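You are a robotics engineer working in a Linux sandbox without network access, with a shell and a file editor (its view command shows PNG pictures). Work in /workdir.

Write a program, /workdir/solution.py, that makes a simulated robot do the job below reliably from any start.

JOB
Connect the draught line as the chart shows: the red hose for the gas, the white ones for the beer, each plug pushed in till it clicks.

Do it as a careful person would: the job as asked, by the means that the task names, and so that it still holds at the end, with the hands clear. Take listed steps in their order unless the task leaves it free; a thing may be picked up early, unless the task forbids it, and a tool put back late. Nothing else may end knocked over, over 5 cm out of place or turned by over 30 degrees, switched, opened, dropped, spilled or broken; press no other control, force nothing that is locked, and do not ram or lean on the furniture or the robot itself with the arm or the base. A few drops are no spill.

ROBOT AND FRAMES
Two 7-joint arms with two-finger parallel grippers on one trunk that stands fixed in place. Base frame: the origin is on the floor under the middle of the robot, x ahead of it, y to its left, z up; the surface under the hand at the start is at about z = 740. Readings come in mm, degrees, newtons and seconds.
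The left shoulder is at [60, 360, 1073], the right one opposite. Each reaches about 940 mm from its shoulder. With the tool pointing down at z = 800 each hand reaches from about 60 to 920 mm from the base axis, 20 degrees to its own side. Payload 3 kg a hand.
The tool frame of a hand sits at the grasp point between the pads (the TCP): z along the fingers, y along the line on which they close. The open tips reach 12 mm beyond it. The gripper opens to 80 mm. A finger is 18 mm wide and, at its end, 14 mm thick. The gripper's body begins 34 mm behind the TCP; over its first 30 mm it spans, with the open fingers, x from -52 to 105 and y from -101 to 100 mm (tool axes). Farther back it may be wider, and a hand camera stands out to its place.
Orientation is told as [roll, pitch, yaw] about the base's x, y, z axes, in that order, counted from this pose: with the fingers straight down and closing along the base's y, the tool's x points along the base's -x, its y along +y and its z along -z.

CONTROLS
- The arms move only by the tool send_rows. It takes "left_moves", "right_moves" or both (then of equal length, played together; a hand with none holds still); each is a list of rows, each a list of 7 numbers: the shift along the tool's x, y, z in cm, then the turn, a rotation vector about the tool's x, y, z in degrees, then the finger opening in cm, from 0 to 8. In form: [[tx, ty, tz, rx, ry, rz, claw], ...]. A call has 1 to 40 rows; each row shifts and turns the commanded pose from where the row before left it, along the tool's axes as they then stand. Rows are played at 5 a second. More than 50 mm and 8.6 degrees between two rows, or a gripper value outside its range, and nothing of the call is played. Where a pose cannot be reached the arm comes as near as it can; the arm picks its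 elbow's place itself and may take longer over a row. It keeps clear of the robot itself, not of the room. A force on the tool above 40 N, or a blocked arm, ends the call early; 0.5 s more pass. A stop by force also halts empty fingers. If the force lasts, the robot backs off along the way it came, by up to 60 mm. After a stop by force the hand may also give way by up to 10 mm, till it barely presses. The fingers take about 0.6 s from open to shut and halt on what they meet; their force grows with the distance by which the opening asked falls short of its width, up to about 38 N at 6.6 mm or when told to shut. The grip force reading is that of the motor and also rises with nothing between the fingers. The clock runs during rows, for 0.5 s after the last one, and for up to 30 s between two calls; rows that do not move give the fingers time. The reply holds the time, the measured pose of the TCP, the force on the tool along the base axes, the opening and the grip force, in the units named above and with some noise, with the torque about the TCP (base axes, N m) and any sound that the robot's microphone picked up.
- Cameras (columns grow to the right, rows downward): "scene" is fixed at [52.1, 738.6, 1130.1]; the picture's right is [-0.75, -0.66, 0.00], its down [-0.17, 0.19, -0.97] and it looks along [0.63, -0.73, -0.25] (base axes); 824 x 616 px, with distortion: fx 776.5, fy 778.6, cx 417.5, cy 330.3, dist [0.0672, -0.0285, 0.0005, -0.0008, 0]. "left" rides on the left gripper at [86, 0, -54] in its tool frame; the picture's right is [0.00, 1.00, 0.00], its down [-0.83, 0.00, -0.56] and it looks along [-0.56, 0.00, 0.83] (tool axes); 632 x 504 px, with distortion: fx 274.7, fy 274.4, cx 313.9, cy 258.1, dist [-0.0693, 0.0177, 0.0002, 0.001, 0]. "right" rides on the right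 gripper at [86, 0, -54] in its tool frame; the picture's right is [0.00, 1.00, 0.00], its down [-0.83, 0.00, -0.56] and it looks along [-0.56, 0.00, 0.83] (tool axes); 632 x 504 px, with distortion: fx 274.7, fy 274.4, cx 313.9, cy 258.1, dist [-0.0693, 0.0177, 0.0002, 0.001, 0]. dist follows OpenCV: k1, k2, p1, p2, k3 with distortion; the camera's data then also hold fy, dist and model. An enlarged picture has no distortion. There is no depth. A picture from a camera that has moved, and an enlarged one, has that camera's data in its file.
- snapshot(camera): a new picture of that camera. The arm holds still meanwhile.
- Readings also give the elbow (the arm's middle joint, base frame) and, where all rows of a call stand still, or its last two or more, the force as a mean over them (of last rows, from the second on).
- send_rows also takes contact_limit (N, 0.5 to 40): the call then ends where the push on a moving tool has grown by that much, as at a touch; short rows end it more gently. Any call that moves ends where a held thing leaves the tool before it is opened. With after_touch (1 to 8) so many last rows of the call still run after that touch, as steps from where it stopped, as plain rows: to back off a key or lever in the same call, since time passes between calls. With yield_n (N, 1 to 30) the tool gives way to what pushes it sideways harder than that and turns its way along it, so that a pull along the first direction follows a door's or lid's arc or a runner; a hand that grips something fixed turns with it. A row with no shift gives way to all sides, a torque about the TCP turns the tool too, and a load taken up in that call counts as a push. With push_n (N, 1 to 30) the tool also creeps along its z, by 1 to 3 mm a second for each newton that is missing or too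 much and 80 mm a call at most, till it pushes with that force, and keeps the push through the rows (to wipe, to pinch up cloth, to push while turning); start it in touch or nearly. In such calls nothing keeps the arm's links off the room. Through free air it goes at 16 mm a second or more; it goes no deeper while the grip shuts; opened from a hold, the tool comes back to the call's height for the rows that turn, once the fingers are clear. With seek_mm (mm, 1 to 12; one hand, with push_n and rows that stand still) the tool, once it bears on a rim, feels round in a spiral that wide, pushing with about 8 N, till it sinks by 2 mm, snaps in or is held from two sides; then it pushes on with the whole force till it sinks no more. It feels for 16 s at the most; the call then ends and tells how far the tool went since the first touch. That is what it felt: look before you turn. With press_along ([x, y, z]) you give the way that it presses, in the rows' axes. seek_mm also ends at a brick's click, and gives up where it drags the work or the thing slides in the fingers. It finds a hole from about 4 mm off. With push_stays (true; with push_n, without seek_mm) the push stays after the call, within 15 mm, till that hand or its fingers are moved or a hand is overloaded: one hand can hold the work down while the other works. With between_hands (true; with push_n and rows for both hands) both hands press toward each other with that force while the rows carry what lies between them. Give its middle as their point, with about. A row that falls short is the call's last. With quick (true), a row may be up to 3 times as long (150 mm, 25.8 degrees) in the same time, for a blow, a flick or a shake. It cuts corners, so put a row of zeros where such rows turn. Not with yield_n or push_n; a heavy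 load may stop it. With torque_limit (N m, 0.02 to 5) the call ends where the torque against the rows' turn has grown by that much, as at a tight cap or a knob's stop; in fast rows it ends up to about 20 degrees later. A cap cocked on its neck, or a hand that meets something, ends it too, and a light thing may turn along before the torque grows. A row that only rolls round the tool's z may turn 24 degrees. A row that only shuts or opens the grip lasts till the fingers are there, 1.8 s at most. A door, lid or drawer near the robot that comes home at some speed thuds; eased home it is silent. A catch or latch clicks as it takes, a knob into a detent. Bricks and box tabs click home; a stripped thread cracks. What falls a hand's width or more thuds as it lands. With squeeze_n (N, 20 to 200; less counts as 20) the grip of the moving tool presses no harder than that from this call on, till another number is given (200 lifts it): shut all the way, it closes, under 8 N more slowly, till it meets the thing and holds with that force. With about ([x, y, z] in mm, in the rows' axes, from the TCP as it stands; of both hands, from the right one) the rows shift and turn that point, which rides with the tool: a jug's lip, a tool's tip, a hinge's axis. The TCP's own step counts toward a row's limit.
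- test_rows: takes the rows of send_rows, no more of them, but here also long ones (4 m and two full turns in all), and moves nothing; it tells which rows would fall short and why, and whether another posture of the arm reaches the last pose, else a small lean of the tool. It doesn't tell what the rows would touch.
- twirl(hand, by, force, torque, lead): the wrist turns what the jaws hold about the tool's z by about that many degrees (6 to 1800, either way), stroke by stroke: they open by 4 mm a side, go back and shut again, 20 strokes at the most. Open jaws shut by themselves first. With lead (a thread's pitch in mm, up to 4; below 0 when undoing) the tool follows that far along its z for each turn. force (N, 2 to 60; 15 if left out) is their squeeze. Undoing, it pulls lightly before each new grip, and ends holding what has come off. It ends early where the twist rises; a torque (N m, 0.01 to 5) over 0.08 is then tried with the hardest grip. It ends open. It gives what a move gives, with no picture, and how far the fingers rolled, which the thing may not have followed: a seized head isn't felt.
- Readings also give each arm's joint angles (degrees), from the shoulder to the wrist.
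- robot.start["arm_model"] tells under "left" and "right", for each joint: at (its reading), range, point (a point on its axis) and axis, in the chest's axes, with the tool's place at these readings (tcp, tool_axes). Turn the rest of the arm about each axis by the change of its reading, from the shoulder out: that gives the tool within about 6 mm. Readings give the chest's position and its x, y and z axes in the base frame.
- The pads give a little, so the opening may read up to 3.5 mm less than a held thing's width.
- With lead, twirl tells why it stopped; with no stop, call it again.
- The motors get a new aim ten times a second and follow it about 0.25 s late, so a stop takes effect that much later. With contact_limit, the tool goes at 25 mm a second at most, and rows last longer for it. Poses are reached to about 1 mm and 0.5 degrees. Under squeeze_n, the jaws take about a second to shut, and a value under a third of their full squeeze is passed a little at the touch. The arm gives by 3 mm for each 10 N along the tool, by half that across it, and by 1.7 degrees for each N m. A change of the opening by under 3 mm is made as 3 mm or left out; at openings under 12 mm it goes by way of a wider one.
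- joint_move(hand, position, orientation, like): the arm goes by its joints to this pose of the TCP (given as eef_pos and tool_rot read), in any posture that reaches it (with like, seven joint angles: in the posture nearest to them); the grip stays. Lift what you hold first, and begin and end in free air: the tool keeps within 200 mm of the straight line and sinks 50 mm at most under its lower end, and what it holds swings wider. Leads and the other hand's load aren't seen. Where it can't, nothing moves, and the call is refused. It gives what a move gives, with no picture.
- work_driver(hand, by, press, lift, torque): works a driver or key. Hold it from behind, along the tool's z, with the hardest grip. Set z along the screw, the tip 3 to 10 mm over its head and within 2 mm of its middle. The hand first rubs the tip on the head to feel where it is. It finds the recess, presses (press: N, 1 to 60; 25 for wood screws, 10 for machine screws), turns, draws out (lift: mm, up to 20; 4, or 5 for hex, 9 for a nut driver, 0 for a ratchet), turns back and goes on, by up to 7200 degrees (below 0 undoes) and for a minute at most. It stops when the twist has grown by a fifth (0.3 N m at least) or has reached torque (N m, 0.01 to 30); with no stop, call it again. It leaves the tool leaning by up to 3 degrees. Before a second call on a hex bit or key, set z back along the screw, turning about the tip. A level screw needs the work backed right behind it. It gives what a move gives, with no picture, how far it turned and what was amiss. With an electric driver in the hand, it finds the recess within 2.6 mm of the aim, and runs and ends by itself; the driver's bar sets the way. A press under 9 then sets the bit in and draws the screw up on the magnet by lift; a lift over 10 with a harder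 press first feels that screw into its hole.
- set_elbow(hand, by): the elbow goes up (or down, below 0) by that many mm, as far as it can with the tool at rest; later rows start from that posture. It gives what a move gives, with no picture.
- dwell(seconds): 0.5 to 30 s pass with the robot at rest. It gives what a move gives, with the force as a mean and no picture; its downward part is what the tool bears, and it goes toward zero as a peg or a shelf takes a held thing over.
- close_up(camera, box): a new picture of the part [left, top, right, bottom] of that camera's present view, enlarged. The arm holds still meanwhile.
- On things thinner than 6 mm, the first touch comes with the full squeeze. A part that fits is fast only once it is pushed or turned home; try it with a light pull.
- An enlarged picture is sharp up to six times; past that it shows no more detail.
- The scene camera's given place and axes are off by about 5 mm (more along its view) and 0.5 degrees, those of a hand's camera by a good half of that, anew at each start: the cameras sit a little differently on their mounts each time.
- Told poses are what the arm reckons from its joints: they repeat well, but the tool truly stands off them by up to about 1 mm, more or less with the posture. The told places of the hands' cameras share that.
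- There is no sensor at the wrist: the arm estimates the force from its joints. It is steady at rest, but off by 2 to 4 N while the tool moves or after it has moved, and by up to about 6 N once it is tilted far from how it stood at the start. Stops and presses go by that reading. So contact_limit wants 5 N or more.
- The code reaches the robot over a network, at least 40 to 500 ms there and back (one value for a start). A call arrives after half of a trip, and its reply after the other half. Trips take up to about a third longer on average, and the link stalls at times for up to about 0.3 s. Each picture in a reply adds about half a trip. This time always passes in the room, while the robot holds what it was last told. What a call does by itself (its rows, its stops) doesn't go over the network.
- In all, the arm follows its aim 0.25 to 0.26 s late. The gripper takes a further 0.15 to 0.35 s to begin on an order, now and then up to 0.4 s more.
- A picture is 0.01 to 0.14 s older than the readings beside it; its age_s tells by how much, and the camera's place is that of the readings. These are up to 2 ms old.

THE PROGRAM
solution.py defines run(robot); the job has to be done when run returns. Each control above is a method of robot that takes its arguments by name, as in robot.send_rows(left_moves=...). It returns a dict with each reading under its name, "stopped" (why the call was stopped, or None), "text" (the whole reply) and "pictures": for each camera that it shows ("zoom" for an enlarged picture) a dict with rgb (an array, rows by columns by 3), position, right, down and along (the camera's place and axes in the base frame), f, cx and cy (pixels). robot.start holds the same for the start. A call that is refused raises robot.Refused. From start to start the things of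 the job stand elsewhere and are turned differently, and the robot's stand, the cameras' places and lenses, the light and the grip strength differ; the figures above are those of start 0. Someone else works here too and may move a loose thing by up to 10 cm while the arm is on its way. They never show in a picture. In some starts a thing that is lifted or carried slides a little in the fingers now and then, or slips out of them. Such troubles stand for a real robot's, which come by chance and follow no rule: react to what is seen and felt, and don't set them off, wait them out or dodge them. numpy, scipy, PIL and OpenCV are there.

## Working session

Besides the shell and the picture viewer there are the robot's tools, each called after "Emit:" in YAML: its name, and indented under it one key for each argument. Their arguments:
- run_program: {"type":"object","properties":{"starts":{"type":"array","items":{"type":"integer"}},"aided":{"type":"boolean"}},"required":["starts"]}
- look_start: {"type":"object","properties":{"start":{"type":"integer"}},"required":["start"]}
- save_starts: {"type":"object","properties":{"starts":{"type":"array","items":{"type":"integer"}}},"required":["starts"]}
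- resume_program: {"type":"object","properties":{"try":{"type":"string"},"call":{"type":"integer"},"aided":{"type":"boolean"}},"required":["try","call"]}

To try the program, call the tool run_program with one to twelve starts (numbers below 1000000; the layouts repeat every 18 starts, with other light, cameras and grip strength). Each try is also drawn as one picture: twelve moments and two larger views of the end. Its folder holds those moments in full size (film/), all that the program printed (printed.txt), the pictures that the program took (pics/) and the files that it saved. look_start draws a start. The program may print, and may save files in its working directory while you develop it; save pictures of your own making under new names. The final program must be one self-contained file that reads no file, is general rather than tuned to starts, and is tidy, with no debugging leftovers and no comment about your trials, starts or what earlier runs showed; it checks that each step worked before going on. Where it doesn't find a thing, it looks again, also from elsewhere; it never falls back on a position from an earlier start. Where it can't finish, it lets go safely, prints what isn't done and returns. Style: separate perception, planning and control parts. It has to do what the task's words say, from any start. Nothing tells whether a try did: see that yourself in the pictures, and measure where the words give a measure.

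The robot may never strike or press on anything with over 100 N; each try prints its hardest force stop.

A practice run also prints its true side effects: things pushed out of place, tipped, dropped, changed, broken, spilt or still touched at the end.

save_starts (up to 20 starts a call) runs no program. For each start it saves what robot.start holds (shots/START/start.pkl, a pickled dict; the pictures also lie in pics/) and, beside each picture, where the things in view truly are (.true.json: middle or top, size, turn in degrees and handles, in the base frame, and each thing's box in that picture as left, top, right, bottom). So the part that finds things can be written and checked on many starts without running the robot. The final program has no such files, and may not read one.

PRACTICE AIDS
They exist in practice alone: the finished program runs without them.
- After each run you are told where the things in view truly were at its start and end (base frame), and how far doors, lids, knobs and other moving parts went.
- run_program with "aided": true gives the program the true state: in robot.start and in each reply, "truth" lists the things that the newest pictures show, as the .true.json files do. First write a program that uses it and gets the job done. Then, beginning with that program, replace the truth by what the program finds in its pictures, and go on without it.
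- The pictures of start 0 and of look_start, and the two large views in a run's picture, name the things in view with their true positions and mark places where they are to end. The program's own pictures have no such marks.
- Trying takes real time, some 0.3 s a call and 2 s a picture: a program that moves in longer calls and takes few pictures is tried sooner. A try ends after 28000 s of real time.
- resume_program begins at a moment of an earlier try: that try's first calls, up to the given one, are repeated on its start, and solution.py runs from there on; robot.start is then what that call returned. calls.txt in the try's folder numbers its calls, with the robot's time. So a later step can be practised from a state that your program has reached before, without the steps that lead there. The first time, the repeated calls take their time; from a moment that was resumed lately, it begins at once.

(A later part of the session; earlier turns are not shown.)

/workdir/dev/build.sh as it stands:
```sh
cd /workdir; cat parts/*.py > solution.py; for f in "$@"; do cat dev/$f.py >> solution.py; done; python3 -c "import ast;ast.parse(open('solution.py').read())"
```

Emit:
run_program:
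  starts: [246,247,248,249,250,251,234,235,236,237,238,239]

```text
start 246: the program ran to its end; ended at 736 s after 321 calls; force stops 0; side effects: none; picture: runs/074_start246/film.png
truly, at the start (base frame, mm): red hose middle [613.0, 337.0, 744.0]; hose plug middle [614.0, 202.0, 748.0], turned 18.0 degrees; hose plug middle [668.0, 214.0, 748.0], turned 17.0 degrees; white hose middle [567.0, 252.0, 744.0]; hose plug middle [538.0, 136.0, 748.0], turned -19.0 degrees; hose plug middle [590.0, 115.0, 748.0], turned 0.0 degrees; white hose middle [629.0, -99.0, 744.0]; hose plug middle [640.0, 35.0, 748.0], turned -13.0 degrees; hose plug middle [693.0, 19.0, 748.0], turned -13.0 degrees; white hose middle [499.0, -82.0, 744.0]; hose plug middle [476.0, 50.0, 748.0], turned 2.0 degrees; hose plug middle [532.0, 48.0, 748.0], turned 1.0 degrees; notched divider middle [565.0, 445.0, 780.0], turned 0.0 degrees; stubby bottle middle [697.0, 457.0, 824.0], turned -15.0 degrees
truly, at the end (base frame, mm): red hose middle [601.0, 301.0, 770.0]; hose plug middle [729.0, 249.0, 792.0], turned -91.0 degrees; hose plug middle [729.0, 350.0, 792.0], turned -90.0 degrees; white hose middle [621.0, 54.0, 774.0]; hose plug middle [729.0, -76.0, 792.0], turned 92.0 degrees; hose plug middle [729.0, 201.0, 792.0], turned 90.0 degrees; white hose middle [615.0, -97.0, 768.0]; hose plug middle [729.0, 23.0, 792.0], turned -68.0 degrees; hose plug middle [729.0, -220.0, 792.0], turned 80.0 degrees; white hose middle [610.0, -18.0, 768.0]; hose plug middle [729.0, 87.0, 792.0], turned -75.0 degrees; hose plug middle [729.0, -124.0, 792.0], turned 4.0 degrees; notched divider middle [565.0, 445.0, 780.0], turned 0.0 degrees; thumb nut middle [512.0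, 530.0, 747.0], turned -90.0 degrees; thumb nut middle [512.0, 585.0, 747.0], turned -90.0 degrees; locking peg middle [567.0, 546.0, 749.0], turned -90.0 degrees
All four lines are connected.

start 247: the program ran to its end; ended at 702 s after 318 calls; force stops 0; side effects: none; picture: runs/074_start247/film.png
truly, at the start (base frame, mm): red hose middle [653.0, 100.0, 744.0]; hose plug middle [678.0, -33.0, 748.0], turned 25.0 degrees; hose plug middle [730.0, -10.0, 748.0], turned 27.0 degrees; white hose middle [554.0, 217.0, 744.0]; hose plug middle [561.0, 81.0, 748.0], turned 20.0 degrees; hose plug middle [597.0, 95.0, 748.0], turned -12.0 degrees; white hose middle [727.0, -294.0, 744.0]; hose plug middle [704.0, -161.0, 748.0], turned 1.0 degrees; hose plug middle [760.0, -164.0, 748.0], turned 1.0 degrees; white hose middle [555.0, -276.0, 744.0]; hose plug middle [556.0, -142.0, 748.0], turned -8.0 degrees; hose plug middle [610.0, -154.0, 748.0], turned -9.0 degrees; notched divider middle [615.0, 345.0, 780.0], turned 0.0 degrees; stubby bottle middle [747.0, 357.0, 824.0], turned -15.0 degrees; stubby bottle middle [833.0, 357.0, 824.0], turned -65.0 degrees; stubby bottle middle [747.0, 443.0, 824.0], turned -40.0 degrees
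truly, at the end (base frame, mm): red hose middle [651.0, 200.0, 770.0]; hose plug middle [779.0, 149.0, 792.0], turned -93.0 degrees; hose plug middle [779.0, 250.0, 792.0], turned -90.0 degrees; white hose middle [669.0, -37.0, 774.0]; hose plug middle [779.0, 101.0, 792.0], turned -131.0 degrees; white hose middle [665.0, -198.0, 768.0]; hose plug middle [779.0, -77.0, 792.0], turned -75.0 degrees; hose plug middle [779.0, -320.0, 792.0], turned 80.0 degrees; white hose middle [660.0, -118.0, 769.0]; hose plug middle [779.0, -13.0, 792.0], turned -83.0 degrees; thumb nut middle [562.0, 485.0, 747.0], turned -90.0 degrees; thumb nut middle [562.0, 430.0, 747.0], turned -90.0 degrees
All four lines are connected.

start 248: the program ran to its end; ended at 972 s after 359 calls; force stops 0; side effects: none; picture: runs/074_start248/film.png
truly, at the start (base frame, mm): red hose middle [696.0, 418.0, 744.0]; hose plug middle [688.0, 302.0, 748.0], turned 15.0 degrees; hose plug middle [743.0, 306.0, 748.0], turned 5.0 degrees; white hose middle [638.0, 315.0, 748.0]; hose plug middle [563.0, 206.0, 748.0], turned -24.0 degrees; hose plug middle [613.0, 181.0, 748.0], turned -7.0 degrees; white hose middle [706.0, 23.0, 748.0]; hose plug middle [660.0, 148.0, 748.0], turned 27.0 degrees; hose plug middle [715.0, 156.0, 748.0], turned 127.0 degrees; white hose middle [643.0, -144.0, 744.0]; hose plug middle [636.0, -10.0, 748.0], turned -5.0 degrees; hose plug middle [691.0, -19.0, 748.0], turned 12.0 degrees; notched divider middle [615.0, 495.0, 780.0], turned 0.0 degrees; thumb nut middle [562.0, 580.0, 747.0], turned -90.0 degrees; stubby bottle middle [747.0, 507.0, 824.0], turned -15.0 degrees; locking peg middle [617.0, 596.0, 749.0], turned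 -90.0 degrees
truly, at the end (base frame, mm): red hose middle [664.0, 340.0, 771.0]; hose plug middle [779.0, 299.0, 792.0], turned 37.0 degrees; hose plug middle [779.0, 400.0, 792.0], turned -89.0 degrees; white hose middle [668.0, 111.0, 776.0]; hose plug middle [779.0, -26.0, 792.0], turned -107.0 degrees; hose plug middle [779.0, 251.0, 792.0], turned 90.0 degrees; white hose middle [659.0, 32.0, 769.0]; hose plug middle [779.0, 137.0, 792.0], turned -86.0 degrees; hose plug middle [779.0, -74.0, 792.0], turned -74.0 degrees; white hose middle [664.0, -47.0, 771.0]; hose plug middle [779.0, 73.0, 792.0], turned -86.0 degrees; hose plug middle [779.0, -170.0, 792.0], turned -62.0 degrees; notched divider middle [615.0, 495.0, 780.0], turned 0.0 degrees; thumb nut middle [562.0, 580.0, 747.0], turned -90.0 degrees
All four lines are connected.

start 249: the program ran to its end; ended at 969 s after 399 calls; force stops 2, the hardest at 40 N; side effects: none; picture: runs/074_start249/film.png
truly, at the start (base frame, mm): red hose middle [647.0, 281.0, 744.0]; hose plug middle [660.0, 148.0, 748.0], turned 20.0 degrees; hose plug middle [713.0, 164.0, 748.0], turned 21.0 degrees; white hose middle [596.0, 352.0, 747.0]; hose plug middle [553.0, 231.0, 748.0], turned 171.0 degrees; hose plug middle [609.0, 225.0, 748.0], turned -14.0 degrees; white hose middle [729.0, -200.0, 744.0]; hose plug middle [702.0, -66.0, 748.0], turned 8.0 degrees; hose plug middle [763.0, -72.0, 748.0], turned 3.0 degrees; white hose middle [615.0, -176.0, 744.0]; hose plug middle [564.0, -52.0, 748.0], turned 14.0 degrees; hose plug middle [620.0, -42.0, 748.0], turned 14.0 degrees; notched divider middle [615.0, 445.0, 780.0], turned 0.0 degrees; stubby bottle middle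 [747.0, 457.0, 824.0], turned -15.0 degrees; thumb nut middle [562.0, 530.0, 747.0], turned -90.0 degrees; locking peg middle [617.0, 546.0, 749.0], turned -90.0 degrees
truly, at the end (base frame, mm): red hose middle [651.0, 302.0, 771.0]; hose plug middle [779.0, 249.0, 792.0], turned -90.0 degrees; hose plug middle [779.0, 350.0, 792.0], turned -90.0 degrees; white hose middle [660.0, -18.0, 772.0]; hose plug middle [779.0, -124.0, 792.0], turned 167.0 degrees; hose plug middle [779.0, 87.0, 792.0], turned 101.0 degrees; white hose middle [665.0, -98.0, 768.0]; hose plug middle [779.0, 23.0, 792.0], turned -84.0 degrees; hose plug middle [779.0, -220.0, 792.0], turned -69.0 degrees; white hose middle [671.0, 63.0, 771.0]; hose plug middle [779.0, 201.0, 792.0], turned 91.0 degrees; hose plug middle [779.0, -76.0, 792.0], turned -106.0 degrees; thumb nut middle [562.0, 530.0, 747.0], turned -90.0 degrees; notched divider middle [615.0, 445.0, 780.0], turned 0.0 degrees; thumb nut middle [562.0, 585.0, 747.0], turned -90.0 degrees
Trying anew: the hose has caught on something or slipped
All four lines are connected.

start 250: the program ran to its end; ended at 818 s after 342 calls; force stops 0; side effects: none; picture: runs/074_start250/film.png
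truly, at the start (base frame, mm): red hose middle [754.0, 225.0, 744.0]; hose plug middle [701.0, 113.0, 748.0], turned -24.0 degrees; hose plug middle [750.0, 87.0, 748.0], turned -17.0 degrees; white hose middle [607.0, 156.0, 744.0]; hose plug middle [565.0, 28.0, 748.0], turned -3.0 degrees; hose plug middle [621.0, 22.0, 748.0], turned -2.0 degrees; white hose middle [744.0, -126.0, 744.0]; hose plug middle [690.0, -6.0, 748.0], turned 23.0 degrees; hose plug middle [743.0, 10.0, 748.0], turned 24.0 degrees; white hose middle [565.0, -197.0, 744.0]; hose plug middle [577.0, -64.0, 748.0], turned -13.0 degrees; hose plug middle [631.0, -81.0, 748.0], turned -14.0 degrees; notched divider middle [615.0, 395.0, 780.0], turned 0.0 degrees; stubby bottle middle [747.0, 407.0, 824.0], turned -15.0 degrees; thumb nut middle [562.0, 480.0, 747.0], turned -90.0 degrees; stubby bottle middle [747.0, 493.0, 824.0], turned -40.0 degrees
truly, at the end (base frame, mm): red hose middle [655.0, 228.0, 769.0]; hose plug middle [779.0, 199.0, 792.0], turned -92.0 degrees; hose plug middle [779.0, 300.0, 792.0], turned -90.0 degrees; white hose middle [669.0, 13.0, 775.0]; hose plug middle [779.0, -126.0, 792.0], turned -61.0 degrees; hose plug middle [779.0, 151.0, 792.0], turned -113.0 degrees; white hose middle [664.0, -145.0, 771.0]; hose plug middle [779.0, -27.0, 792.0], turned -81.0 degrees; hose plug middle [779.0, -270.0, 792.0], turned -9.0 degrees; white hose middle [660.0, -67.0, 768.0]; hose plug middle [779.0, 37.0, 792.0], turned 64.0 degrees; hose plug middle [779.0, -174.0, 792.0], turned 88.0 degrees; thumb nut middle [562.0, 480.0, 747.0], turned -90.0 degrees; thumb nut middle [562.0, 535.0, 747.0], turned -90.0 degrees; notched divider middle [615.0, 395.0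, 780.0], turned 0.0 degrees
All four lines are connected.

start 251: the program ran to its end; ended at 1300 s after 476 calls; force stops 1, the hardest at 40 N; side effects: none; picture: runs/074_start251/film.png
truly, at the start (base frame, mm): red hose middle [586.0, 163.0, 744.0]; hose plug middle [527.0, 43.0, 748.0], turned -11.0 degrees; hose plug middle [582.0, 29.0, 748.0], turned -10.0 degrees; white hose middle [447.0, 218.0, 744.0]; hose plug middle [392.0, 96.0, 748.0], turned -9.0 degrees; hose plug middle [446.0, 84.0, 748.0], turned -9.0 degrees; white hose middle [468.0, -176.0, 746.0]; hose plug middle [524.0, -53.0, 748.0], turned -35.0 degrees; hose plug middle [569.0, -88.0, 748.0], turned -28.0 degrees; white hose middle [413.0, -193.0, 745.0]; hose plug middle [401.0, -58.0, 748.0], turned 0.0 degrees; hose plug middle [446.0, -66.0, 749.0], turned -89.0 degrees; stubby bottle middle [597.0, 407.0, 824.0], turned -15.0 degrees; notched divider middle [465.0, 395.0, 780.0], turned 0.0 degrees; stubby bottle middle [683.0, 407.0, 824.0], turned -65.0 degrees; stubby bottle middle [597.0, 493.0, 824.0], turned -40.0 degrees
truly, at the end (base frame, mm): red hose middle [501.0, 252.0, 771.0]; hose plug middle [629.0, 199.0, 792.0], turned -90.0 degrees; hose plug middle [629.0, 300.0, 792.0], turned -90.0 degrees; white hose middle [521.0, 14.0, 769.0]; hose plug middle [629.0, -126.0, 792.0], turned -96.0 degrees; hose plug middle [629.0, 151.0, 792.0], turned -133.0 degrees; white hose middle [515.0, -146.0, 769.0]; hose plug middle [629.0, -27.0, 792.0], turned -77.0 degrees; hose plug middle [629.0, -270.0, 792.0], turned 80.0 degrees; white hose middle [510.0, -69.0, 769.0]; hose plug middle [629.0, 37.0, 792.0], turned -74.0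 degrees; hose plug middle [629.0, -174.0, 792.0], turned -85.0 degrees; notched divider middle [465.0, 395.0, 780.0], turned 0.0 degrees; thumb nut middle [412.0, 480.0, 747.0], turned -90.0 degrees; thumb nut middle [412.0, 535.0, 747.0], turned -90.0 degrees; locking peg middle [467.0, 496.0, 749.0], turned -90.0 degrees
All four lines are connected.

start 234: the program ran to its end; ended at 792 s after 352 calls; force stops 1, the hardest at 40 N; side effects: none; picture: runs/074_start234/film.png
truly, at the start (base frame, mm): red hose middle [642.0, 176.0, 744.0]; hose plug middle [573.0, 66.0, 748.0], turned -22.0 degrees; hose plug middle [622.0, 40.0, 748.0], turned -19.0 degrees; white hose middle [482.0, 223.0, 744.0]; hose plug middle [448.0, 93.0, 748.0], turned 1.0 degrees; hose plug middle [504.0, 90.0, 748.0], turned 1.0 degrees; white hose middle [599.0, -208.0, 744.0]; hose plug middle [579.0, -75.0, 748.0], turned 0.0 degrees; hose plug middle [635.0, -79.0, 748.0], turned 0.0 degrees; white hose middle [491.0, -154.0, 744.0]; hose plug middle [476.0, -20.0, 748.0], turned -2.0 degrees; hose plug middle [532.0, -26.0, 748.0], turned -2.0 degrees; stubby bottle middle [647.0, 407.0, 824.0], turned -15.0 degrees; notched divider middle [515.0, 395.0, 780.0], turned 0.0 degrees; stubby bottle middle [733.0, 407.0, 824.0], turned -65.0 degrees; stubby bottle middle [647.0, 493.0, 824.0], turned -40.0 degrees
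truly, at the end (base frame, mm): red hose middle [552.0, 238.0, 769.0]; hose plug middle [679.0, 199.0, 792.0], turned -61.0 degrees; hose plug middle [679.0, 300.0, 792.0], turned -89.0 degrees; white hose middle [569.0, 13.0, 774.0]; hose plug middle [679.0, -126.0, 792.0], turned -78.0 degrees; hose plug middle [679.0, 151.0, 792.0], turned -176.0 degrees; white hose middle [565.0, -148.0, 768.0]; hose plug middle [679.0, -27.0, 792.0], turned -80.0 degrees; hose plug middle [679.0, -270.0, 792.0], turned -71.0 degrees; white hose middle [560.0, -68.0, 769.0]; hose plug middle [679.0, 37.0, 792.0], turned -90.0 degrees; hose plug middle [679.0, -174.0, 792.0], turned -93.0 degrees; notched divider middle [515.0, 395.0, 780.0], turned 0.0 degrees; locking peg middle [517.0, 496.0, 749.0], turned -90.0 degrees; locking peg middle [565.0, 512.0, 749.0], turned -90.0 degrees; stubby bottle middle [647.0, 493.0, 824.0], turned -40.0 degrees
Trying anew: the plug does not click
Trying anew: the fingers met something
All four lines are connected.

start 235: the program ran to its end; ended at 712 s after 322 calls; force stops 0; side effects: none; picture: runs/074_start235/film.png
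truly, at the start (base frame, mm): red hose middle [579.0, 228.0, 744.0]; hose plug middle [540.0, 99.0, 748.0], turned -2.0 degrees; hose plug middle [596.0, 94.0, 748.0], turned -1.0 degrees; white hose middle [449.0, 239.0, 744.0]; hose plug middle [424.0, 115.0, 748.0], turned -8.0 degrees; hose plug middle [480.0, 107.0, 748.0], turned -6.0 degrees; white hose middle [588.0, -121.0, 744.0]; hose plug middle [514.0, -18.0, 748.0], turned 40.0 degrees; hose plug middle [560.0, 14.0, 748.0], turned 43.0 degrees; white hose middle [382.0, -263.0, 744.0]; hose plug middle [429.0, -137.0, 748.0], turned -30.0 degrees; hose plug middle [476.0, -167.0, 748.0], turned -29.0 degrees; stubby bottle middle [597.0, 357.0, 824.0], turned -15.0 degrees; notched divider middle [465.0, 345.0, 780.0], turned 0.0 degrees; stubby bottle middle [683.0, 357.0, 824.0], turned -65.0 degrees; stubby bottle middle [597.0, 443.0, 824.0], turned -40.0 degrees
truly, at the end (base frame, mm): red hose middle [501.0, 202.0, 771.0]; hose plug middle [629.0, 149.0, 792.0], turned -90.0 degrees; hose plug middle [629.0, 250.0, 792.0], turned -90.0 degrees; white hose middle [518.0, -42.0, 775.0]; hose plug middle [629.0, -176.0, 792.0], turned -71.0 degrees; hose plug middle [629.0, 101.0, 792.0], turned -114.0 degrees; white hose middle [514.0, -190.0, 772.0]; hose plug middle [629.0, -77.0, 792.0], turned -85.0 degrees; hose plug middle [629.0, -320.0, 792.0], turned -19.0 degrees; white hose middle [510.0, -118.0, 768.0]; hose plug middle [629.0, -13.0, 792.0], turned -91.0 degrees; hose plug middle [629.0, -224.0, 792.0], turned 1.0 degrees; notched divider middle [465.0, 345.0, 780.0], turned 0.0 degrees; locking peg middle [467.0, 446.0, 749.0], turned -90.0 degrees; stubby bottle middle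 [597.0, 443.0, 824.0], turned -40.0 degrees; locking peg middle [515.0, 462.0, 749.0], turned -90.0 degrees
All four lines are connected.

start 236: the program ran to its end; ended at 846 s after 356 calls; force stops 1, the hardest at 41 N; side effects: none; picture: runs/074_start236/film.png
truly, at the start (base frame, mm): red hose middle [576.0, 358.0, 744.0]; hose plug middle [570.0, 230.0, 748.0], turned 23.0 degrees; hose plug middle [622.0, 250.0, 748.0], turned 20.0 degrees; white hose middle [442.0, 266.0, 744.0]; hose plug middle [447.0, 132.0, 748.0], turned 18.0 degrees; hose plug middle [501.0, 145.0, 748.0], turned 18.0 degrees; white hose middle [513.0, -42.0, 744.0]; hose plug middle [562.0, 84.0, 748.0], turned -28.0 degrees; hose plug middle [610.0, 51.0, 748.0], turned -28.0 degrees; white hose middle [471.0, -85.0, 746.0]; hose plug middle [439.0, 44.0, 748.0], turned 1.0 degrees; hose plug middle [500.0, 47.0, 749.0], turned -23.0 degrees; notched divider middle [515.0, 445.0, 780.0], turned 0.0 degrees; stubby bottle middle [647.0, 457.0, 824.0], turned -15.0 degrees; thumb nut middle [462.0, 530.0, 747.0], turned -90.0 degrees; stubby bottle middle [733.0, 457.0, 824.0], turned -65.0 degrees
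truly, at the end (base frame, mm): red hose middle [561.0, 320.0, 774.0]; hose plug middle [679.0, 249.0, 792.0], turned -94.0 degrees; hose plug middle [679.0, 350.0, 792.0], turned -90.0 degrees; white hose middle [569.0, 63.0, 773.0]; hose plug middle [679.0, -76.0, 792.0], turned -114.0 degrees; hose plug middle [679.0, 201.0, 792.0], turned -141.0 degrees; white hose middle [565.0, -98.0, 768.0]; hose plug middle [679.0, 23.0, 792.0], turned 48.0 degrees; hose plug middle [679.0, -220.0, 792.0], turned -37.0 degrees; white hose middle [560.0, -18.0, 768.0]; hose plug middle [679.0, 87.0, 792.0], turned -84.0 degrees; hose plug middle [679.0, -124.0, 792.0], turned 71.0 degrees; notched divider middle [515.0, 445.0, 780.0], turned 0.0 degrees; thumb nut middle [462.0, 530.0, 747.0], turned -90.0 degrees; thumb nut middle [462.0, 585.0, 747.0], turned -90.0 degrees; locking peg middle [517.0, 546.0, 749.0], turned -90.0 degrees
Trying anew: the hose has caught on something or slipped
Trying anew: the hose has caught on something or slipped
All four lines are connected.

start 237: the program ran to its end; ended at 864 s after 366 calls; force stops 1, the hardest at 40 N; side effects: none; picture: runs/074_start237/film.png
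truly, at the start (base frame, mm): red hose middle [577.0, 343.0, 744.0]; hose plug middle [609.0, 213.0, 748.0], turned 30.0 degrees; hose plug middle [659.0, 236.0, 748.0], turned 32.0 degrees; white hose middle [609.0, 254.0, 752.0]; hose plug middle [521.0, 153.0, 748.0], turned -17.0 degrees; hose plug middle [572.0, 128.0, 748.0], turned -30.0 degrees; white hose middle [697.0, -199.0, 744.0]; hose plug middle [662.0, -70.0, 748.0], turned 7.0 degrees; hose plug middle [717.0, -67.0, 748.0], turned 7.0 degrees; white hose middle [561.0, -106.0, 744.0]; hose plug middle [493.0, 10.0, 748.0], turned 22.0 degrees; hose plug middle [547.0, 27.0, 748.0], turned 22.0 degrees; notched divider middle [565.0, 445.0, 780.0], turned 0.0 degrees; stubby bottle middle [697.0, 457.0, 824.0], turned -15.0 degrees; stubby bottle middle [697.0, 543.0, 824.0], turned -40.0 degrees; thumb nut middle [512.0, 530.0, 747.0], turned -90.0 degrees
truly, at the end (base frame, mm): red hose middle [601.0, 300.0, 770.0]; hose plug middle [729.0, 249.0, 792.0], turned -91.0 degrees; hose plug middle [729.0, 350.0, 792.0], turned -90.0 degrees; white hose middle [609.0, -14.0, 772.0]; hose plug middle [729.0, -124.0, 792.0], turned 134.0 degrees; hose plug middle [729.0, 87.0, 792.0], turned 92.0 degrees; white hose middle [615.0, -98.0, 768.0]; hose plug middle [729.0, 23.0, 792.0], turned -64.0 degrees; hose plug middle [729.0, -220.0, 792.0], turned -54.0 degrees; white hose middle [620.0, 63.0, 775.0]; hose plug middle [729.0, 201.0, 792.0], turned -90.0 degrees; hose plug middle [729.0, -76.0, 792.0], turned 72.0 degrees; notched divider middle [565.0, 445.0, 780.0], turned 0.0 degrees; thumb nut middle [512.0, 530.0, 747.0], turned -90.0 degrees; thumb nut middle [512.0, 585.0, 747.0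], turned -90.0 degrees; locking peg middle [567.0, 546.0, 749.0], turned -90.0 degrees
Trying anew: the hose has caught on something or slipped
All four lines are connected.

start 238: the program ran to its end; ended at 1002 s after 388 calls; force stops 2, the hardest at 40 N; side effects: none; picture: runs/074_start238/film.png
truly, at the start (base frame, mm): red hose middle [580.0, 205.0, 744.0]; hose plug middle [598.0, 72.0, 748.0], turned 23.0 degrees; hose plug middle [651.0, 91.0, 748.0], turned 23.0 degrees; white hose middle [484.0, 150.0, 744.0]; hose plug middle [457.0, 18.0, 748.0], turned 4.0 degrees; hose plug middle [513.0, 18.0, 748.0], turned 4.0 degrees; white hose middle [655.0, -266.0, 744.0]; hose plug middle [603.0, -156.0, 748.0], turned 36.0 degrees; hose plug middle [652.0, -128.0, 748.0], turned 38.0 degrees; white hose middle [506.0, -193.0, 744.0]; hose plug middle [447.0, -72.0, 748.0], turned 18.0 degrees; hose plug middle [501.0, -59.0, 748.0], turned 18.0 degrees; notched divider middle [515.0, 345.0, 780.0], turned 0.0 degrees; stubby bottle middle [647.0, 357.0, 824.0], turned -15.0 degrees; stubby bottle middle [733.0, 357.0, 824.0], turned -65.0 degrees; stubby bottle middle [647.0, 443.0, 824.0], turned -40.0 degrees
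truly, at the end (base frame, mm): red hose middle [551.0, 200.0, 770.0]; hose plug middle [679.0, 149.0, 792.0], turned -93.0 degrees; hose plug middle [679.0, 250.0, 792.0], turned -90.0 degrees; white hose middle [569.0, -37.0, 772.0]; hose plug middle [679.0, -176.0, 792.0], turned -125.0 degrees; hose plug middle [679.0, 101.0, 792.0], turned 153.0 degrees; white hose middle [566.0, -185.0, 769.0]; hose plug middle [679.0, -77.0, 791.0], turned -54.0 degrees; hose plug middle [679.0, -320.0, 792.0], turned -17.0 degrees; white hose middle [539.0, -187.0, 757.0]; hose plug middle [644.0, -87.0, 749.0], turned -63.0 degrees; hose plug middle [679.0, -224.0, 792.0], turned -60.0 degrees; notched divider middle [515.0, 345.0, 780.0], turned 0.0 degrees; locking peg middle [565.0, 462.0, 749.0], turned -90.0 degrees; handle bar middle [495.0, 640.0, 748.0], turned -90.0 degrees; stubby bottle middle [647.0, 443.0, 824.0], turned -40.0 degrees
Trying anew: no way to go on is in sight
Trying anew: no way to go on is in sight
Trying anew: no way to go on is in sight
Trying anew: the fingers met something
Trying anew: no way to go on is in sight
Trying anew: no way to go on is in sight
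Trying anew: no way to go on is in sight
Trying anew: no way to go on is in sight
Trying anew: no way to go on is in sight
Not done: FILTER OUT to COOLER IN

start 239: the program ran to its end; ended at 653 s after 288 calls; force stops 0; side effects: none; picture: runs/074_start239/film.png
truly, at the start (base frame, mm): red hose middle [718.0, 320.0, 744.0]; hose plug middle [655.0, 202.0, 748.0], turned -13.0 degrees; hose plug middle [708.0, 186.0, 748.0], turned -13.0 degrees; white hose middle [557.0, 283.0, 744.0]; hose plug middle [547.0, 149.0, 748.0], turned 11.0 degrees; hose plug middle [603.0, 156.0, 748.0], turned 12.0 degrees; white hose middle [670.0, -151.0, 746.0]; hose plug middle [693.0, -15.0, 749.0], turned -169.0 degrees; hose plug middle [765.0, -53.0, 748.0], turned 137.0 degrees; white hose middle [634.0, -71.0, 744.0]; hose plug middle [564.0, 47.0, 748.0], turned 22.0 degrees; hose plug middle [633.0, 64.0, 748.0], turned 18.0 degrees; notched divider middle [615.0, 495.0, 780.0], turned 0.0 degrees; stubby bottle middle [747.0, 507.0, 824.0], turned -15.0 degrees; thumb nut middle [562.0, 580.0, 747.0], turned -90.0 degrees; locking peg middle [617.0, 596.0, 749.0], turned -90.0 degrees
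truly, at the end (base frame, mm): red hose middle [651.0, 350.0, 770.0]; hose plug middle [779.0, 299.0, 792.0], turned -92.0 degrees; hose plug middle [779.0, 400.0, 792.0], turned -89.0 degrees; white hose middle [669.0, 113.0, 775.0]; hose plug middle [779.0, -26.0, 792.0], turned -75.0 degrees; hose plug middle [779.0, 251.0, 792.0], turned 127.0 degrees; white hose middle [666.0, -56.0, 769.0]; hose plug middle [779.0, 72.0, 792.0], turned -43.0 degrees; hose plug middle [779.0, -170.0, 792.0], turned 69.0 degrees; white hose middle [660.0, 31.0, 770.0]; hose plug middle [779.0, 137.0, 792.0], turned -89.0 degrees; hose plug middle [779.0, -74.0, 792.0], turned -94.0 degrees; notched divider middle [615.0, 495.0, 780.0], turned 0.0 degrees; thumb nut middle [562.0, 580.0, 747.0], turned -90.0 degrees
All four lines are connected.
```

View /workdir/runs/074_start238/film.png

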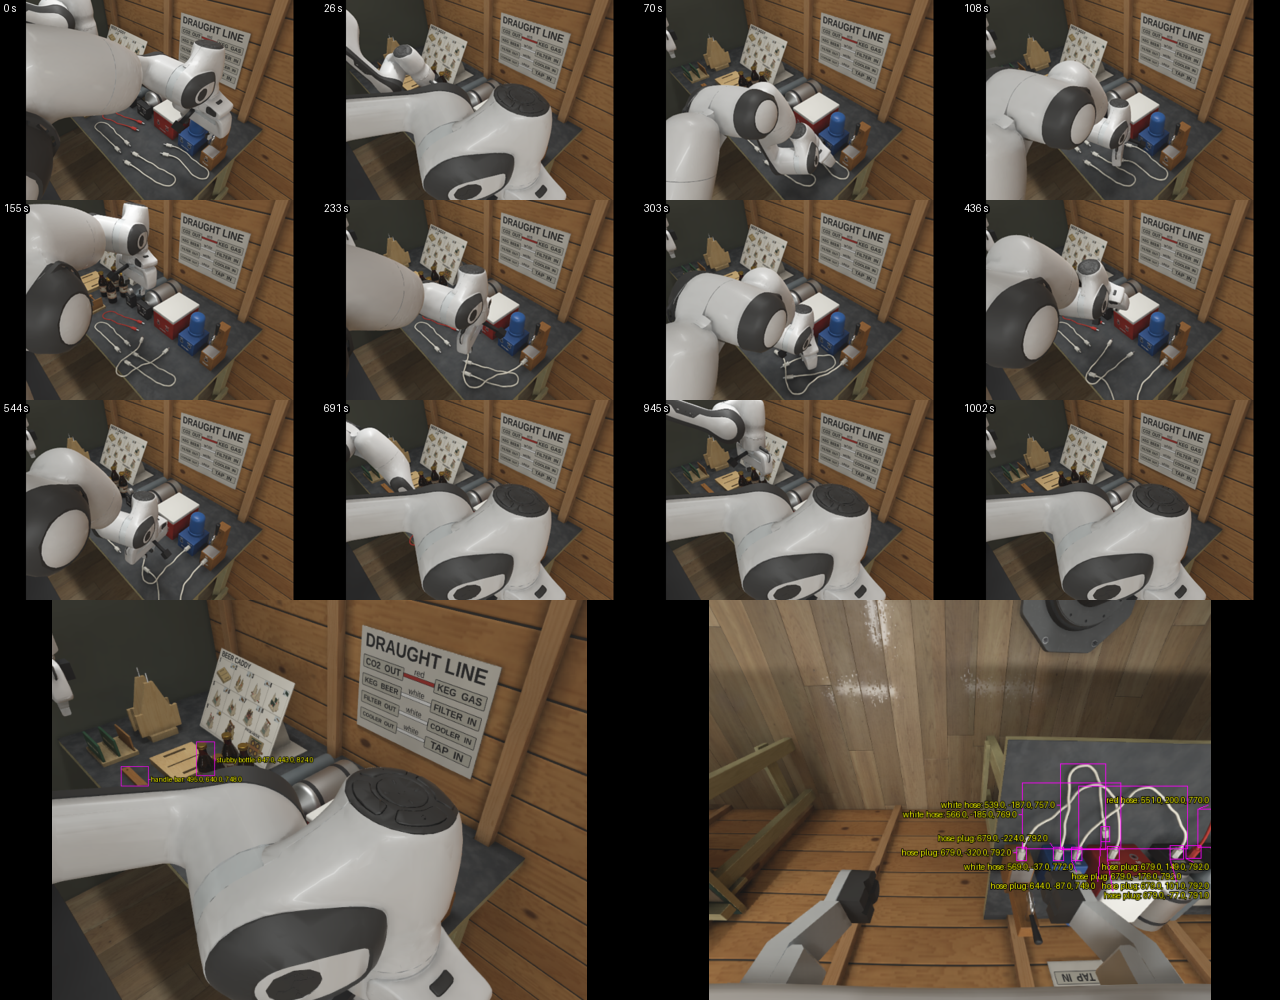

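```bash
cd /workdir; ls runs/074_start238/ runs/074_start247/film; ls runs/074_start238/pics | grep png | wc -l; ls runs/074_start238/pics | grep png | tr '\n' ' '; cat dev/wrap.py | head -80; cat dev/mkres.py
```

```text
runs/074_start238/:
calls.txt
film
film.png
pics
printed.txt
solution.py

runs/074_start247/film:
00_0s.png
01_26s.png
02_67s.png
03_97s.png
04_126s.png
05_166s.png
06_222s.png
07_283s.png
08_354s.png
09_445s.png
10_587s.png
11_702s.png
100
000_left.png 000_right.png 000_scene.png 003_right.png 006_right.png 008_right.png 010_right.png 013_right.png 015_right.png 018_right.png 023_left.png 025_left.png 027_left.png 030_left.png 032_left.png 034_left.png 039_zoom.png 040_zoom.png 046_zoom.png 059_zoom.png 060_zoom.png 064_zoom.png 066_zoom.png 084_zoom.png 085_zoom.png 089_zoom.png 091_zoom.png 094_zoom.png 114_zoom.png 115_zoom.png 119_zoom.png 133_zoom.png 134_zoom.png 138_zoom.png 151_zoom.png 153_zoom.png 157_zoom.png 170_zoom.png 171_zoom.png 175_zoom.png 177_zoom.png 192_zoom.png 193_zoom.png 196_zoom.png 198_zoom.png 201_zoom.png 218_zoom.png 219_zoom.png 222_zoom.png 235_zoom.png 236_zoom.png 239_zoom.png 241_zoom.png 245_zoom.png 261_zoom.png 262_zoom.png 267_zoom.png 279_zoom.png 280_zoom.png 284_zoom.png 286_zoom.png 299_zoom.png 300_zoom.png 303_zoom.png 305_zoom.png 308_zoom.png 324_zoom.png 325_zoom.png 328_zoom.png 331_zoom.png 334_zoom.png 350_zoom.png 351_zoom.png 354_zoom.png 356_zoom.png 359_zoom.png 375_zoom.png 376_zoom.png 379_zoom.png 381_zoom.png 384_zoom.png 400_zoom.png 401_zoom.png 403_zoom.png 404_zoom.png 406_zoom.png 407_zoom.png 410_zoom.png 411_zoom.png 415_zoom.png 422_zoom.png 423_zoom.png 425_zoom.png 426_zoom.png 428_zoom.png 429_zoom.png 431_zoom.png 432_zoom.png 435_zoom.png 436_zoom.png 

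# ===== dev wrapper =====
import pickle, time, traceback, builtins
np.set_printoptions(precision=1, suppress=True, linewidth=200)
LOG = open('log.txt', 'w'); REC = []
def log(*a): LOG.write(' '.join(map(str, a)) + '\n'); LOG.flush()
def print(*a): log('PRINT', *a, *([traceback.format_exc()] if any(isinstance(x, Exception) and not isinstance(x, Trouble) for x in a) else [])); builtins.print(*a) if not str(a[0]).startswith('Trying') else None
_note = Hand.note
def note(self, r):
    _note(self, r)
    extra = [l for l in r['text'].split('\n') if not l.startswith(('t:', 'left_', 'right_', 'chest', 'left joints', 'right joints'))]
    log('  ', r.get('t'), self.side[0], self.position, r[self.side + '_tool_rot'], 'F', r[self.side + '_force'], 'w', self.width, 'J', [int(a) for a in r[self.side + '_joint angles']], *extra)
Hand.note = note
_BM = BenchMap.__init__
def bm(self, tiles, *a):
    _BM(self, tiles, *a); REC.append(('bench', [(t.picture, t.tool_position, t.tool_axes) for t in tiles], a))
BenchMap.__init__ = bm
_survey = Job.survey
def survey(self, **k):
    _survey(self, **k); s = self.scene
    REC.append(('scene', dict(sockets=s.sockets, area=s.area, taken=s.taken, mount=self.hand.mount, plugged=list(self.entered), strays=s.strays, beneath=[[s.hoses.index(u) for u in h.beneath.elements()] for h in s.hoses], hoses=[(h.colour, [e and vars(e) for e in h.ends], h.points, h.certainty) for h in s.hoses])))
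    log('SCENE', s.taken, [(h.colour[0], h.ports, int(arc_lengths(h.points)[-1]), int(h.certainty), h.ends[1] is not None, [s.hoses.index(u) for u in h.beneath.elements()]) for h in s.hoses], 'strays', len(s.strays))
Job.survey = survey
_co = Job.carry_out
def co(self, m):
    g = m.grip; rec = dict(hose=[h is m.hose for h in self.scene.hoses].index(True), grip=vars(g), controls=m.controls, cost=m.cost, outcome=m.outcome, ok=False)
    REC.append(('move', rec)); log('MOVE', g.kind, m.hose.colour, g.side, g.port, 'link', g.link, g.start, 'cost %.2f %.2f' % (m.cost, g.cost), m.controls[3])
    _co(self, m); rec['ok'] = True
Job.carry_out = co
_fp = fit_plug
def fit_plug(views, colour, guess, search):
    p, q = _fp(views, colour, guess, search); REC.append(('fit', [(v.picture, v.tool_position, v.tool_axes) for v in views], colour, vars(guess), vars(p), q)); log('   FIT', p.centre, round(p.yaw, 1), 'pitch %.1f' % p.pitch, 'from', guess.centre, round(guess.yaw, 1), 'q %.2f' % q); return p, q
_fs = find_stretch
def find_stretch(view, colour, place, yaw, *a):
    r = _fs(view, colour, place, yaw, *a); log('   STRETCH', place, r); REC.append(('stretch', (view.picture, view.tool_position, view.tool_axes), colour, place, yaw)); return r
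_ir = Hand.in_reach
def ir(self, *p):
    r = _ir(self, *p); log('   TEST', len(p), r); return r
Hand.in_reach = ir
MOST_MOVES = 40
_ph = Job.press_home
def ph(self, port):
    log('PRESS', port); REC.append(('press', port)); _ph(self, port)
Job.press_home = ph
_run = run
def run(robot):
    t0 = time.process_time()
    try: _run(robot)
    except Exception: log(traceback.format_exc()); builtins.print(traceback.format_exc()[-600:])
    pickle.dump(dict(start={k: v for k, v in robot.start.items() if k != 'pictures'}, rec=REC), open('rec.pkl', 'wb'))
    builtins.print(''.join(dict(insert='I',pull='p',hoist='h',rake='r')[r[1]['grip']['kind']] + ('' if r[1]['ok'] else '!') for r in REC if r[0] == 'move'), 'presses', sum(r[0] == 'press' for r in REC), 'cpu', int(time.process_time() - t0))
# mkres.py run:k ...  -> dev/res.py with the state of those moments; prints the call numbers
import sys,re,pickle,numpy as np
S={}
for a in sys.argv[1:]:
    run,k=a.split(':');L=open('runs/%s/log.txt'%run).read().split('\n');t=0;n=0;side=[];last='r'
    for l in L:
        m=re.match(r'\s+([\d.]+) ([lr]) \[',l)
        if m:
            last=m[2]
            if n<=int(k):t=float(m[1])
        if l.startswith('SCENE'): n+=1;side.append(dict(l='left',r='right')[last])
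    C=[l.split() for l in open('runs/%s/calls.txt'%run) if l[0].isdigit()]
    print(a,[c for c in C if float(c[1])<=t+0.05][-1][0])
    sc=[r[1] for r in pickle.load(open('runs/%s/rec.pkl'%run,'rb'))['rec'] if r[0]=='scene']
    by={s:c for s,c in zip(side,sc)}
    for s,o in(('left','right'),('right','left')): by.setdefault(s,by.get(o))
    S[t]=dict(area=[float(v) for v in sc[0]['area']],entered=list(sc[int(k)]['taken']),sockets={s:{p:v.tolist() for p,v in c['sockets'].items()} for s,c in by.items()},mount={s:c['mount'].tolist() for s,c in by.items()})
open('dev/res.py','w').write('''
STATES = %r
_init = Job.__init__
def init(self, robot):
    st = dict(robot.start); st['pictures'] = {s: robot.snapshot(camera=s)['pictures'][s] for s in ('left', 'right')}
    robot.start = st
    _init(self, robot); self.state = STATES[min(STATES, key=lambda t: abs(t - st['t']))]
    self.entered = set(self.state['entered'])
Job.__init__ = init
def fs(self):
    self.sockets = {s: {p: np.array(v) for p, v in d.items()} for s, d in self.state['sockets'].items()}
    for s, h in self.hands.items(): h.mount = np.array(self.state['mount'][s])
    self.scene = Scene(self.sockets['right'], tuple(self.state['area']), [], (), np.zeros((0, 3)))
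Job.find_sockets = fs
'''%S)
```

```bash
cd /workdir && python - <<'E'
import cv2,numpy as np
ims=[]
for n in (151,170,192,218,235,261,279,299,324,350,375,422):
    im=cv2.imread('runs/074_start238/pics/%03d_zoom.png'%n); im=cv2.resize(im,(400,330),interpolation=cv2.INTER_AREA); cv2.putText(im,str(n),(5,20),0,.7,(0,255,255),2); ims.append(im)
cv2.imwrite('view/m.png',np.vstack([np.hstack(ims[i:i+4]) for i in (0,4,8)]))
E
sh dev/build.sh wrap
```

```text
(no output)
```

View /workdir/view/m.png

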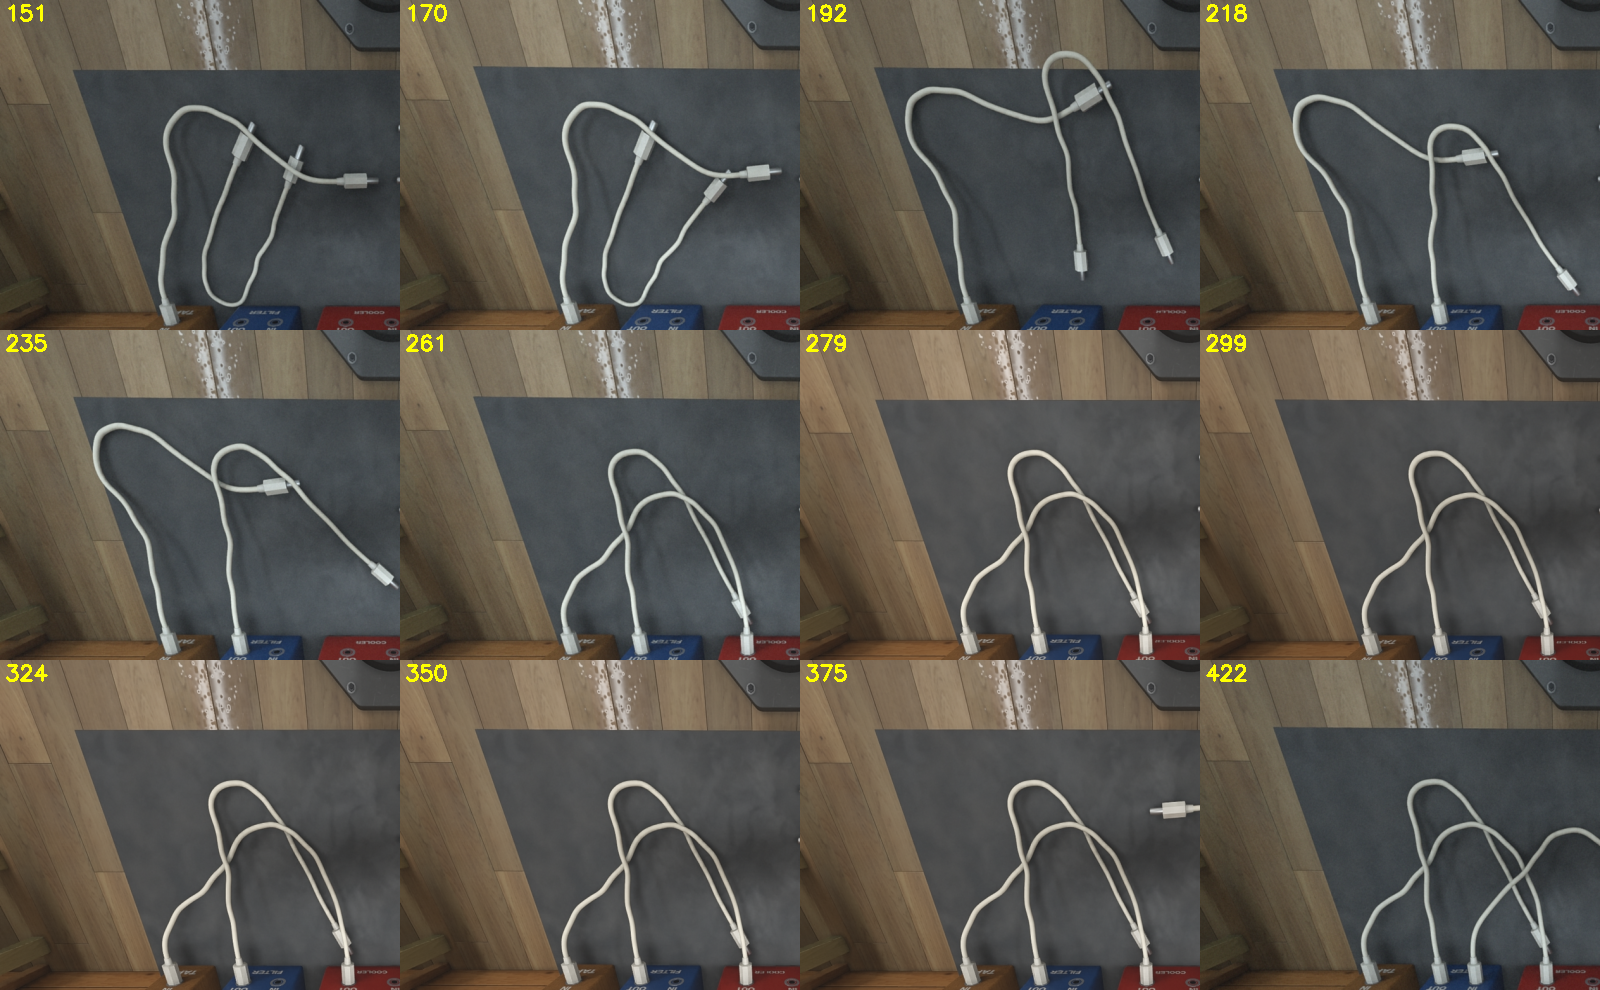

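Emit:
run_program:
  starts: [238,256]

```text
start 238: the program ran to its end; ended at 755 s after 312 calls; force stops 0; side effects: none; picture: runs/075_start238/film.png
truly, at the start (base frame, mm): red hose middle [580.0, 205.0, 744.0]; hose plug middle [598.0, 72.0, 748.0], turned 23.0 degrees; hose plug middle [651.0, 91.0, 748.0], turned 23.0 degrees; white hose middle [484.0, 150.0, 744.0]; hose plug middle [457.0, 18.0, 748.0], turned 4.0 degrees; hose plug middle [513.0, 18.0, 748.0], turned 4.0 degrees; white hose middle [655.0, -266.0, 744.0]; hose plug middle [603.0, -156.0, 748.0], turned 36.0 degrees; hose plug middle [652.0, -128.0, 748.0], turned 38.0 degrees; white hose middle [506.0, -193.0, 744.0]; hose plug middle [447.0, -72.0, 748.0], turned 18.0 degrees; hose plug middle [501.0, -59.0, 748.0], turned 18.0 degrees; notched divider middle [515.0, 345.0, 780.0], turned 0.0 degrees; stubby bottle middle [647.0, 357.0, 824.0], turned -15.0 degrees; stubby bottle middle [733.0, 357.0, 824.0], turned -65.0 degrees; stubby bottle middle [647.0, 443.0, 824.0], turned -40.0 degrees
truly, at the end (base frame, mm): red hose middle [551.0, 200.0, 770.0]; hose plug middle [679.0, 149.0, 792.0], turned -93.0 degrees; hose plug middle [679.0, 250.0, 792.0], turned -89.0 degrees; white hose middle [569.0, -37.0, 774.0]; hose plug middle [679.0, -176.0, 792.0], turned -88.0 degrees; hose plug middle [679.0, 101.0, 792.0], turned -97.0 degrees; white hose middle [567.0, -187.0, 769.0]; hose plug middle [679.0, -77.0, 792.0], turned -83.0 degrees; hose plug middle [679.0, -320.0, 792.0], turned 14.0 degrees; white hose middle [560.0, -118.0, 768.0]; hose plug middle [679.0, -13.0, 792.0], turned -88.0 degrees; hose plug middle [679.0, -224.0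, 792.0], turned -63.0 degrees; notched divider middle [515.0, 345.0, 780.0], turned 0.0 degrees; locking peg middle [517.0, 446.0, 749.0], turned -90.0 degrees; locking peg middle [565.0, 462.0, 749.0], turned -90.0 degrees; handle bar middle [495.0, 640.0, 748.0], turned -90.0 degrees
All four lines are connected.
rhIIpIIphIIII presses 0 cpu 77

start 256: the program ran to its end; ended at 1366 s after 558 calls; force stops 0; side effects: none; picture: runs/075_start256/film.png
truly, at the start (base frame, mm): red hose middle [580.0, 205.0, 744.0]; hose plug middle [598.0, 72.0, 748.0], turned 23.0 degrees; hose plug middle [651.0, 91.0, 748.0], turned 23.0 degrees; white hose middle [484.0, 150.0, 744.0]; hose plug middle [457.0, 18.0, 748.0], turned 4.0 degrees; hose plug middle [513.0, 18.0, 748.0], turned 4.0 degrees; white hose middle [655.0, -266.0, 744.0]; hose plug middle [603.0, -156.0, 748.0], turned 36.0 degrees; hose plug middle [652.0, -128.0, 748.0], turned 38.0 degrees; white hose middle [506.0, -193.0, 744.0]; hose plug middle [447.0, -72.0, 748.0], turned 18.0 degrees; hose plug middle [501.0, -59.0, 748.0], turned 18.0 degrees; stubby bottle middle [647.0, 357.0, 824.0], turned -15.0 degrees; notched divider middle [515.0, 345.0, 780.0], turned 0.0 degrees; stubby bottle middle [647.0, 443.0, 824.0], turned -40.0 degrees; stubby bottle middle [733.0, 357.0, 824.0], turned -65.0 degrees
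truly, at the end (base frame, mm): red hose middle [551.0, 200.0, 770.0]; hose plug middle [679.0, 149.0, 792.0], turned -91.0 degrees; hose plug middle [679.0, 250.0, 792.0], turned -89.0 degrees; white hose middle [571.0, -37.0, 768.0]; hose plug middle [679.0, -176.0, 792.0], turned -101.0 degrees; hose plug middle [679.0, 101.0, 792.0], turned -109.0 degrees; white hose middle [567.0, -187.0, 769.0]; hose plug middle [679.0, -77.0, 792.0], turned -80.0 degrees; hose plug middle [679.0, -320.0, 792.0], turned -37.0 degrees; white hose middle [560.0, -118.0, 768.0]; hose plug middle [679.0, -13.0, 792.0], turned -45.0 degrees; hose plug middle [679.0, -224.0, 792.0], turned 91.0 degrees; thumb nut middle [462.0, 485.0, 747.0], turned -90.0 degrees; thumb nut middle [462.0, 430.0, 747.0], turned -90.0 degrees; notched divider middle [515.0, 345.0, 780.0], turned 0.0 degrees; locking peg middle [517.0, 446.0, 749.0], turned -90.0 degrees
All four lines are connected.
rh!rhIIphIpppIIpppppphpIIppI presses 0 cpu 287
```

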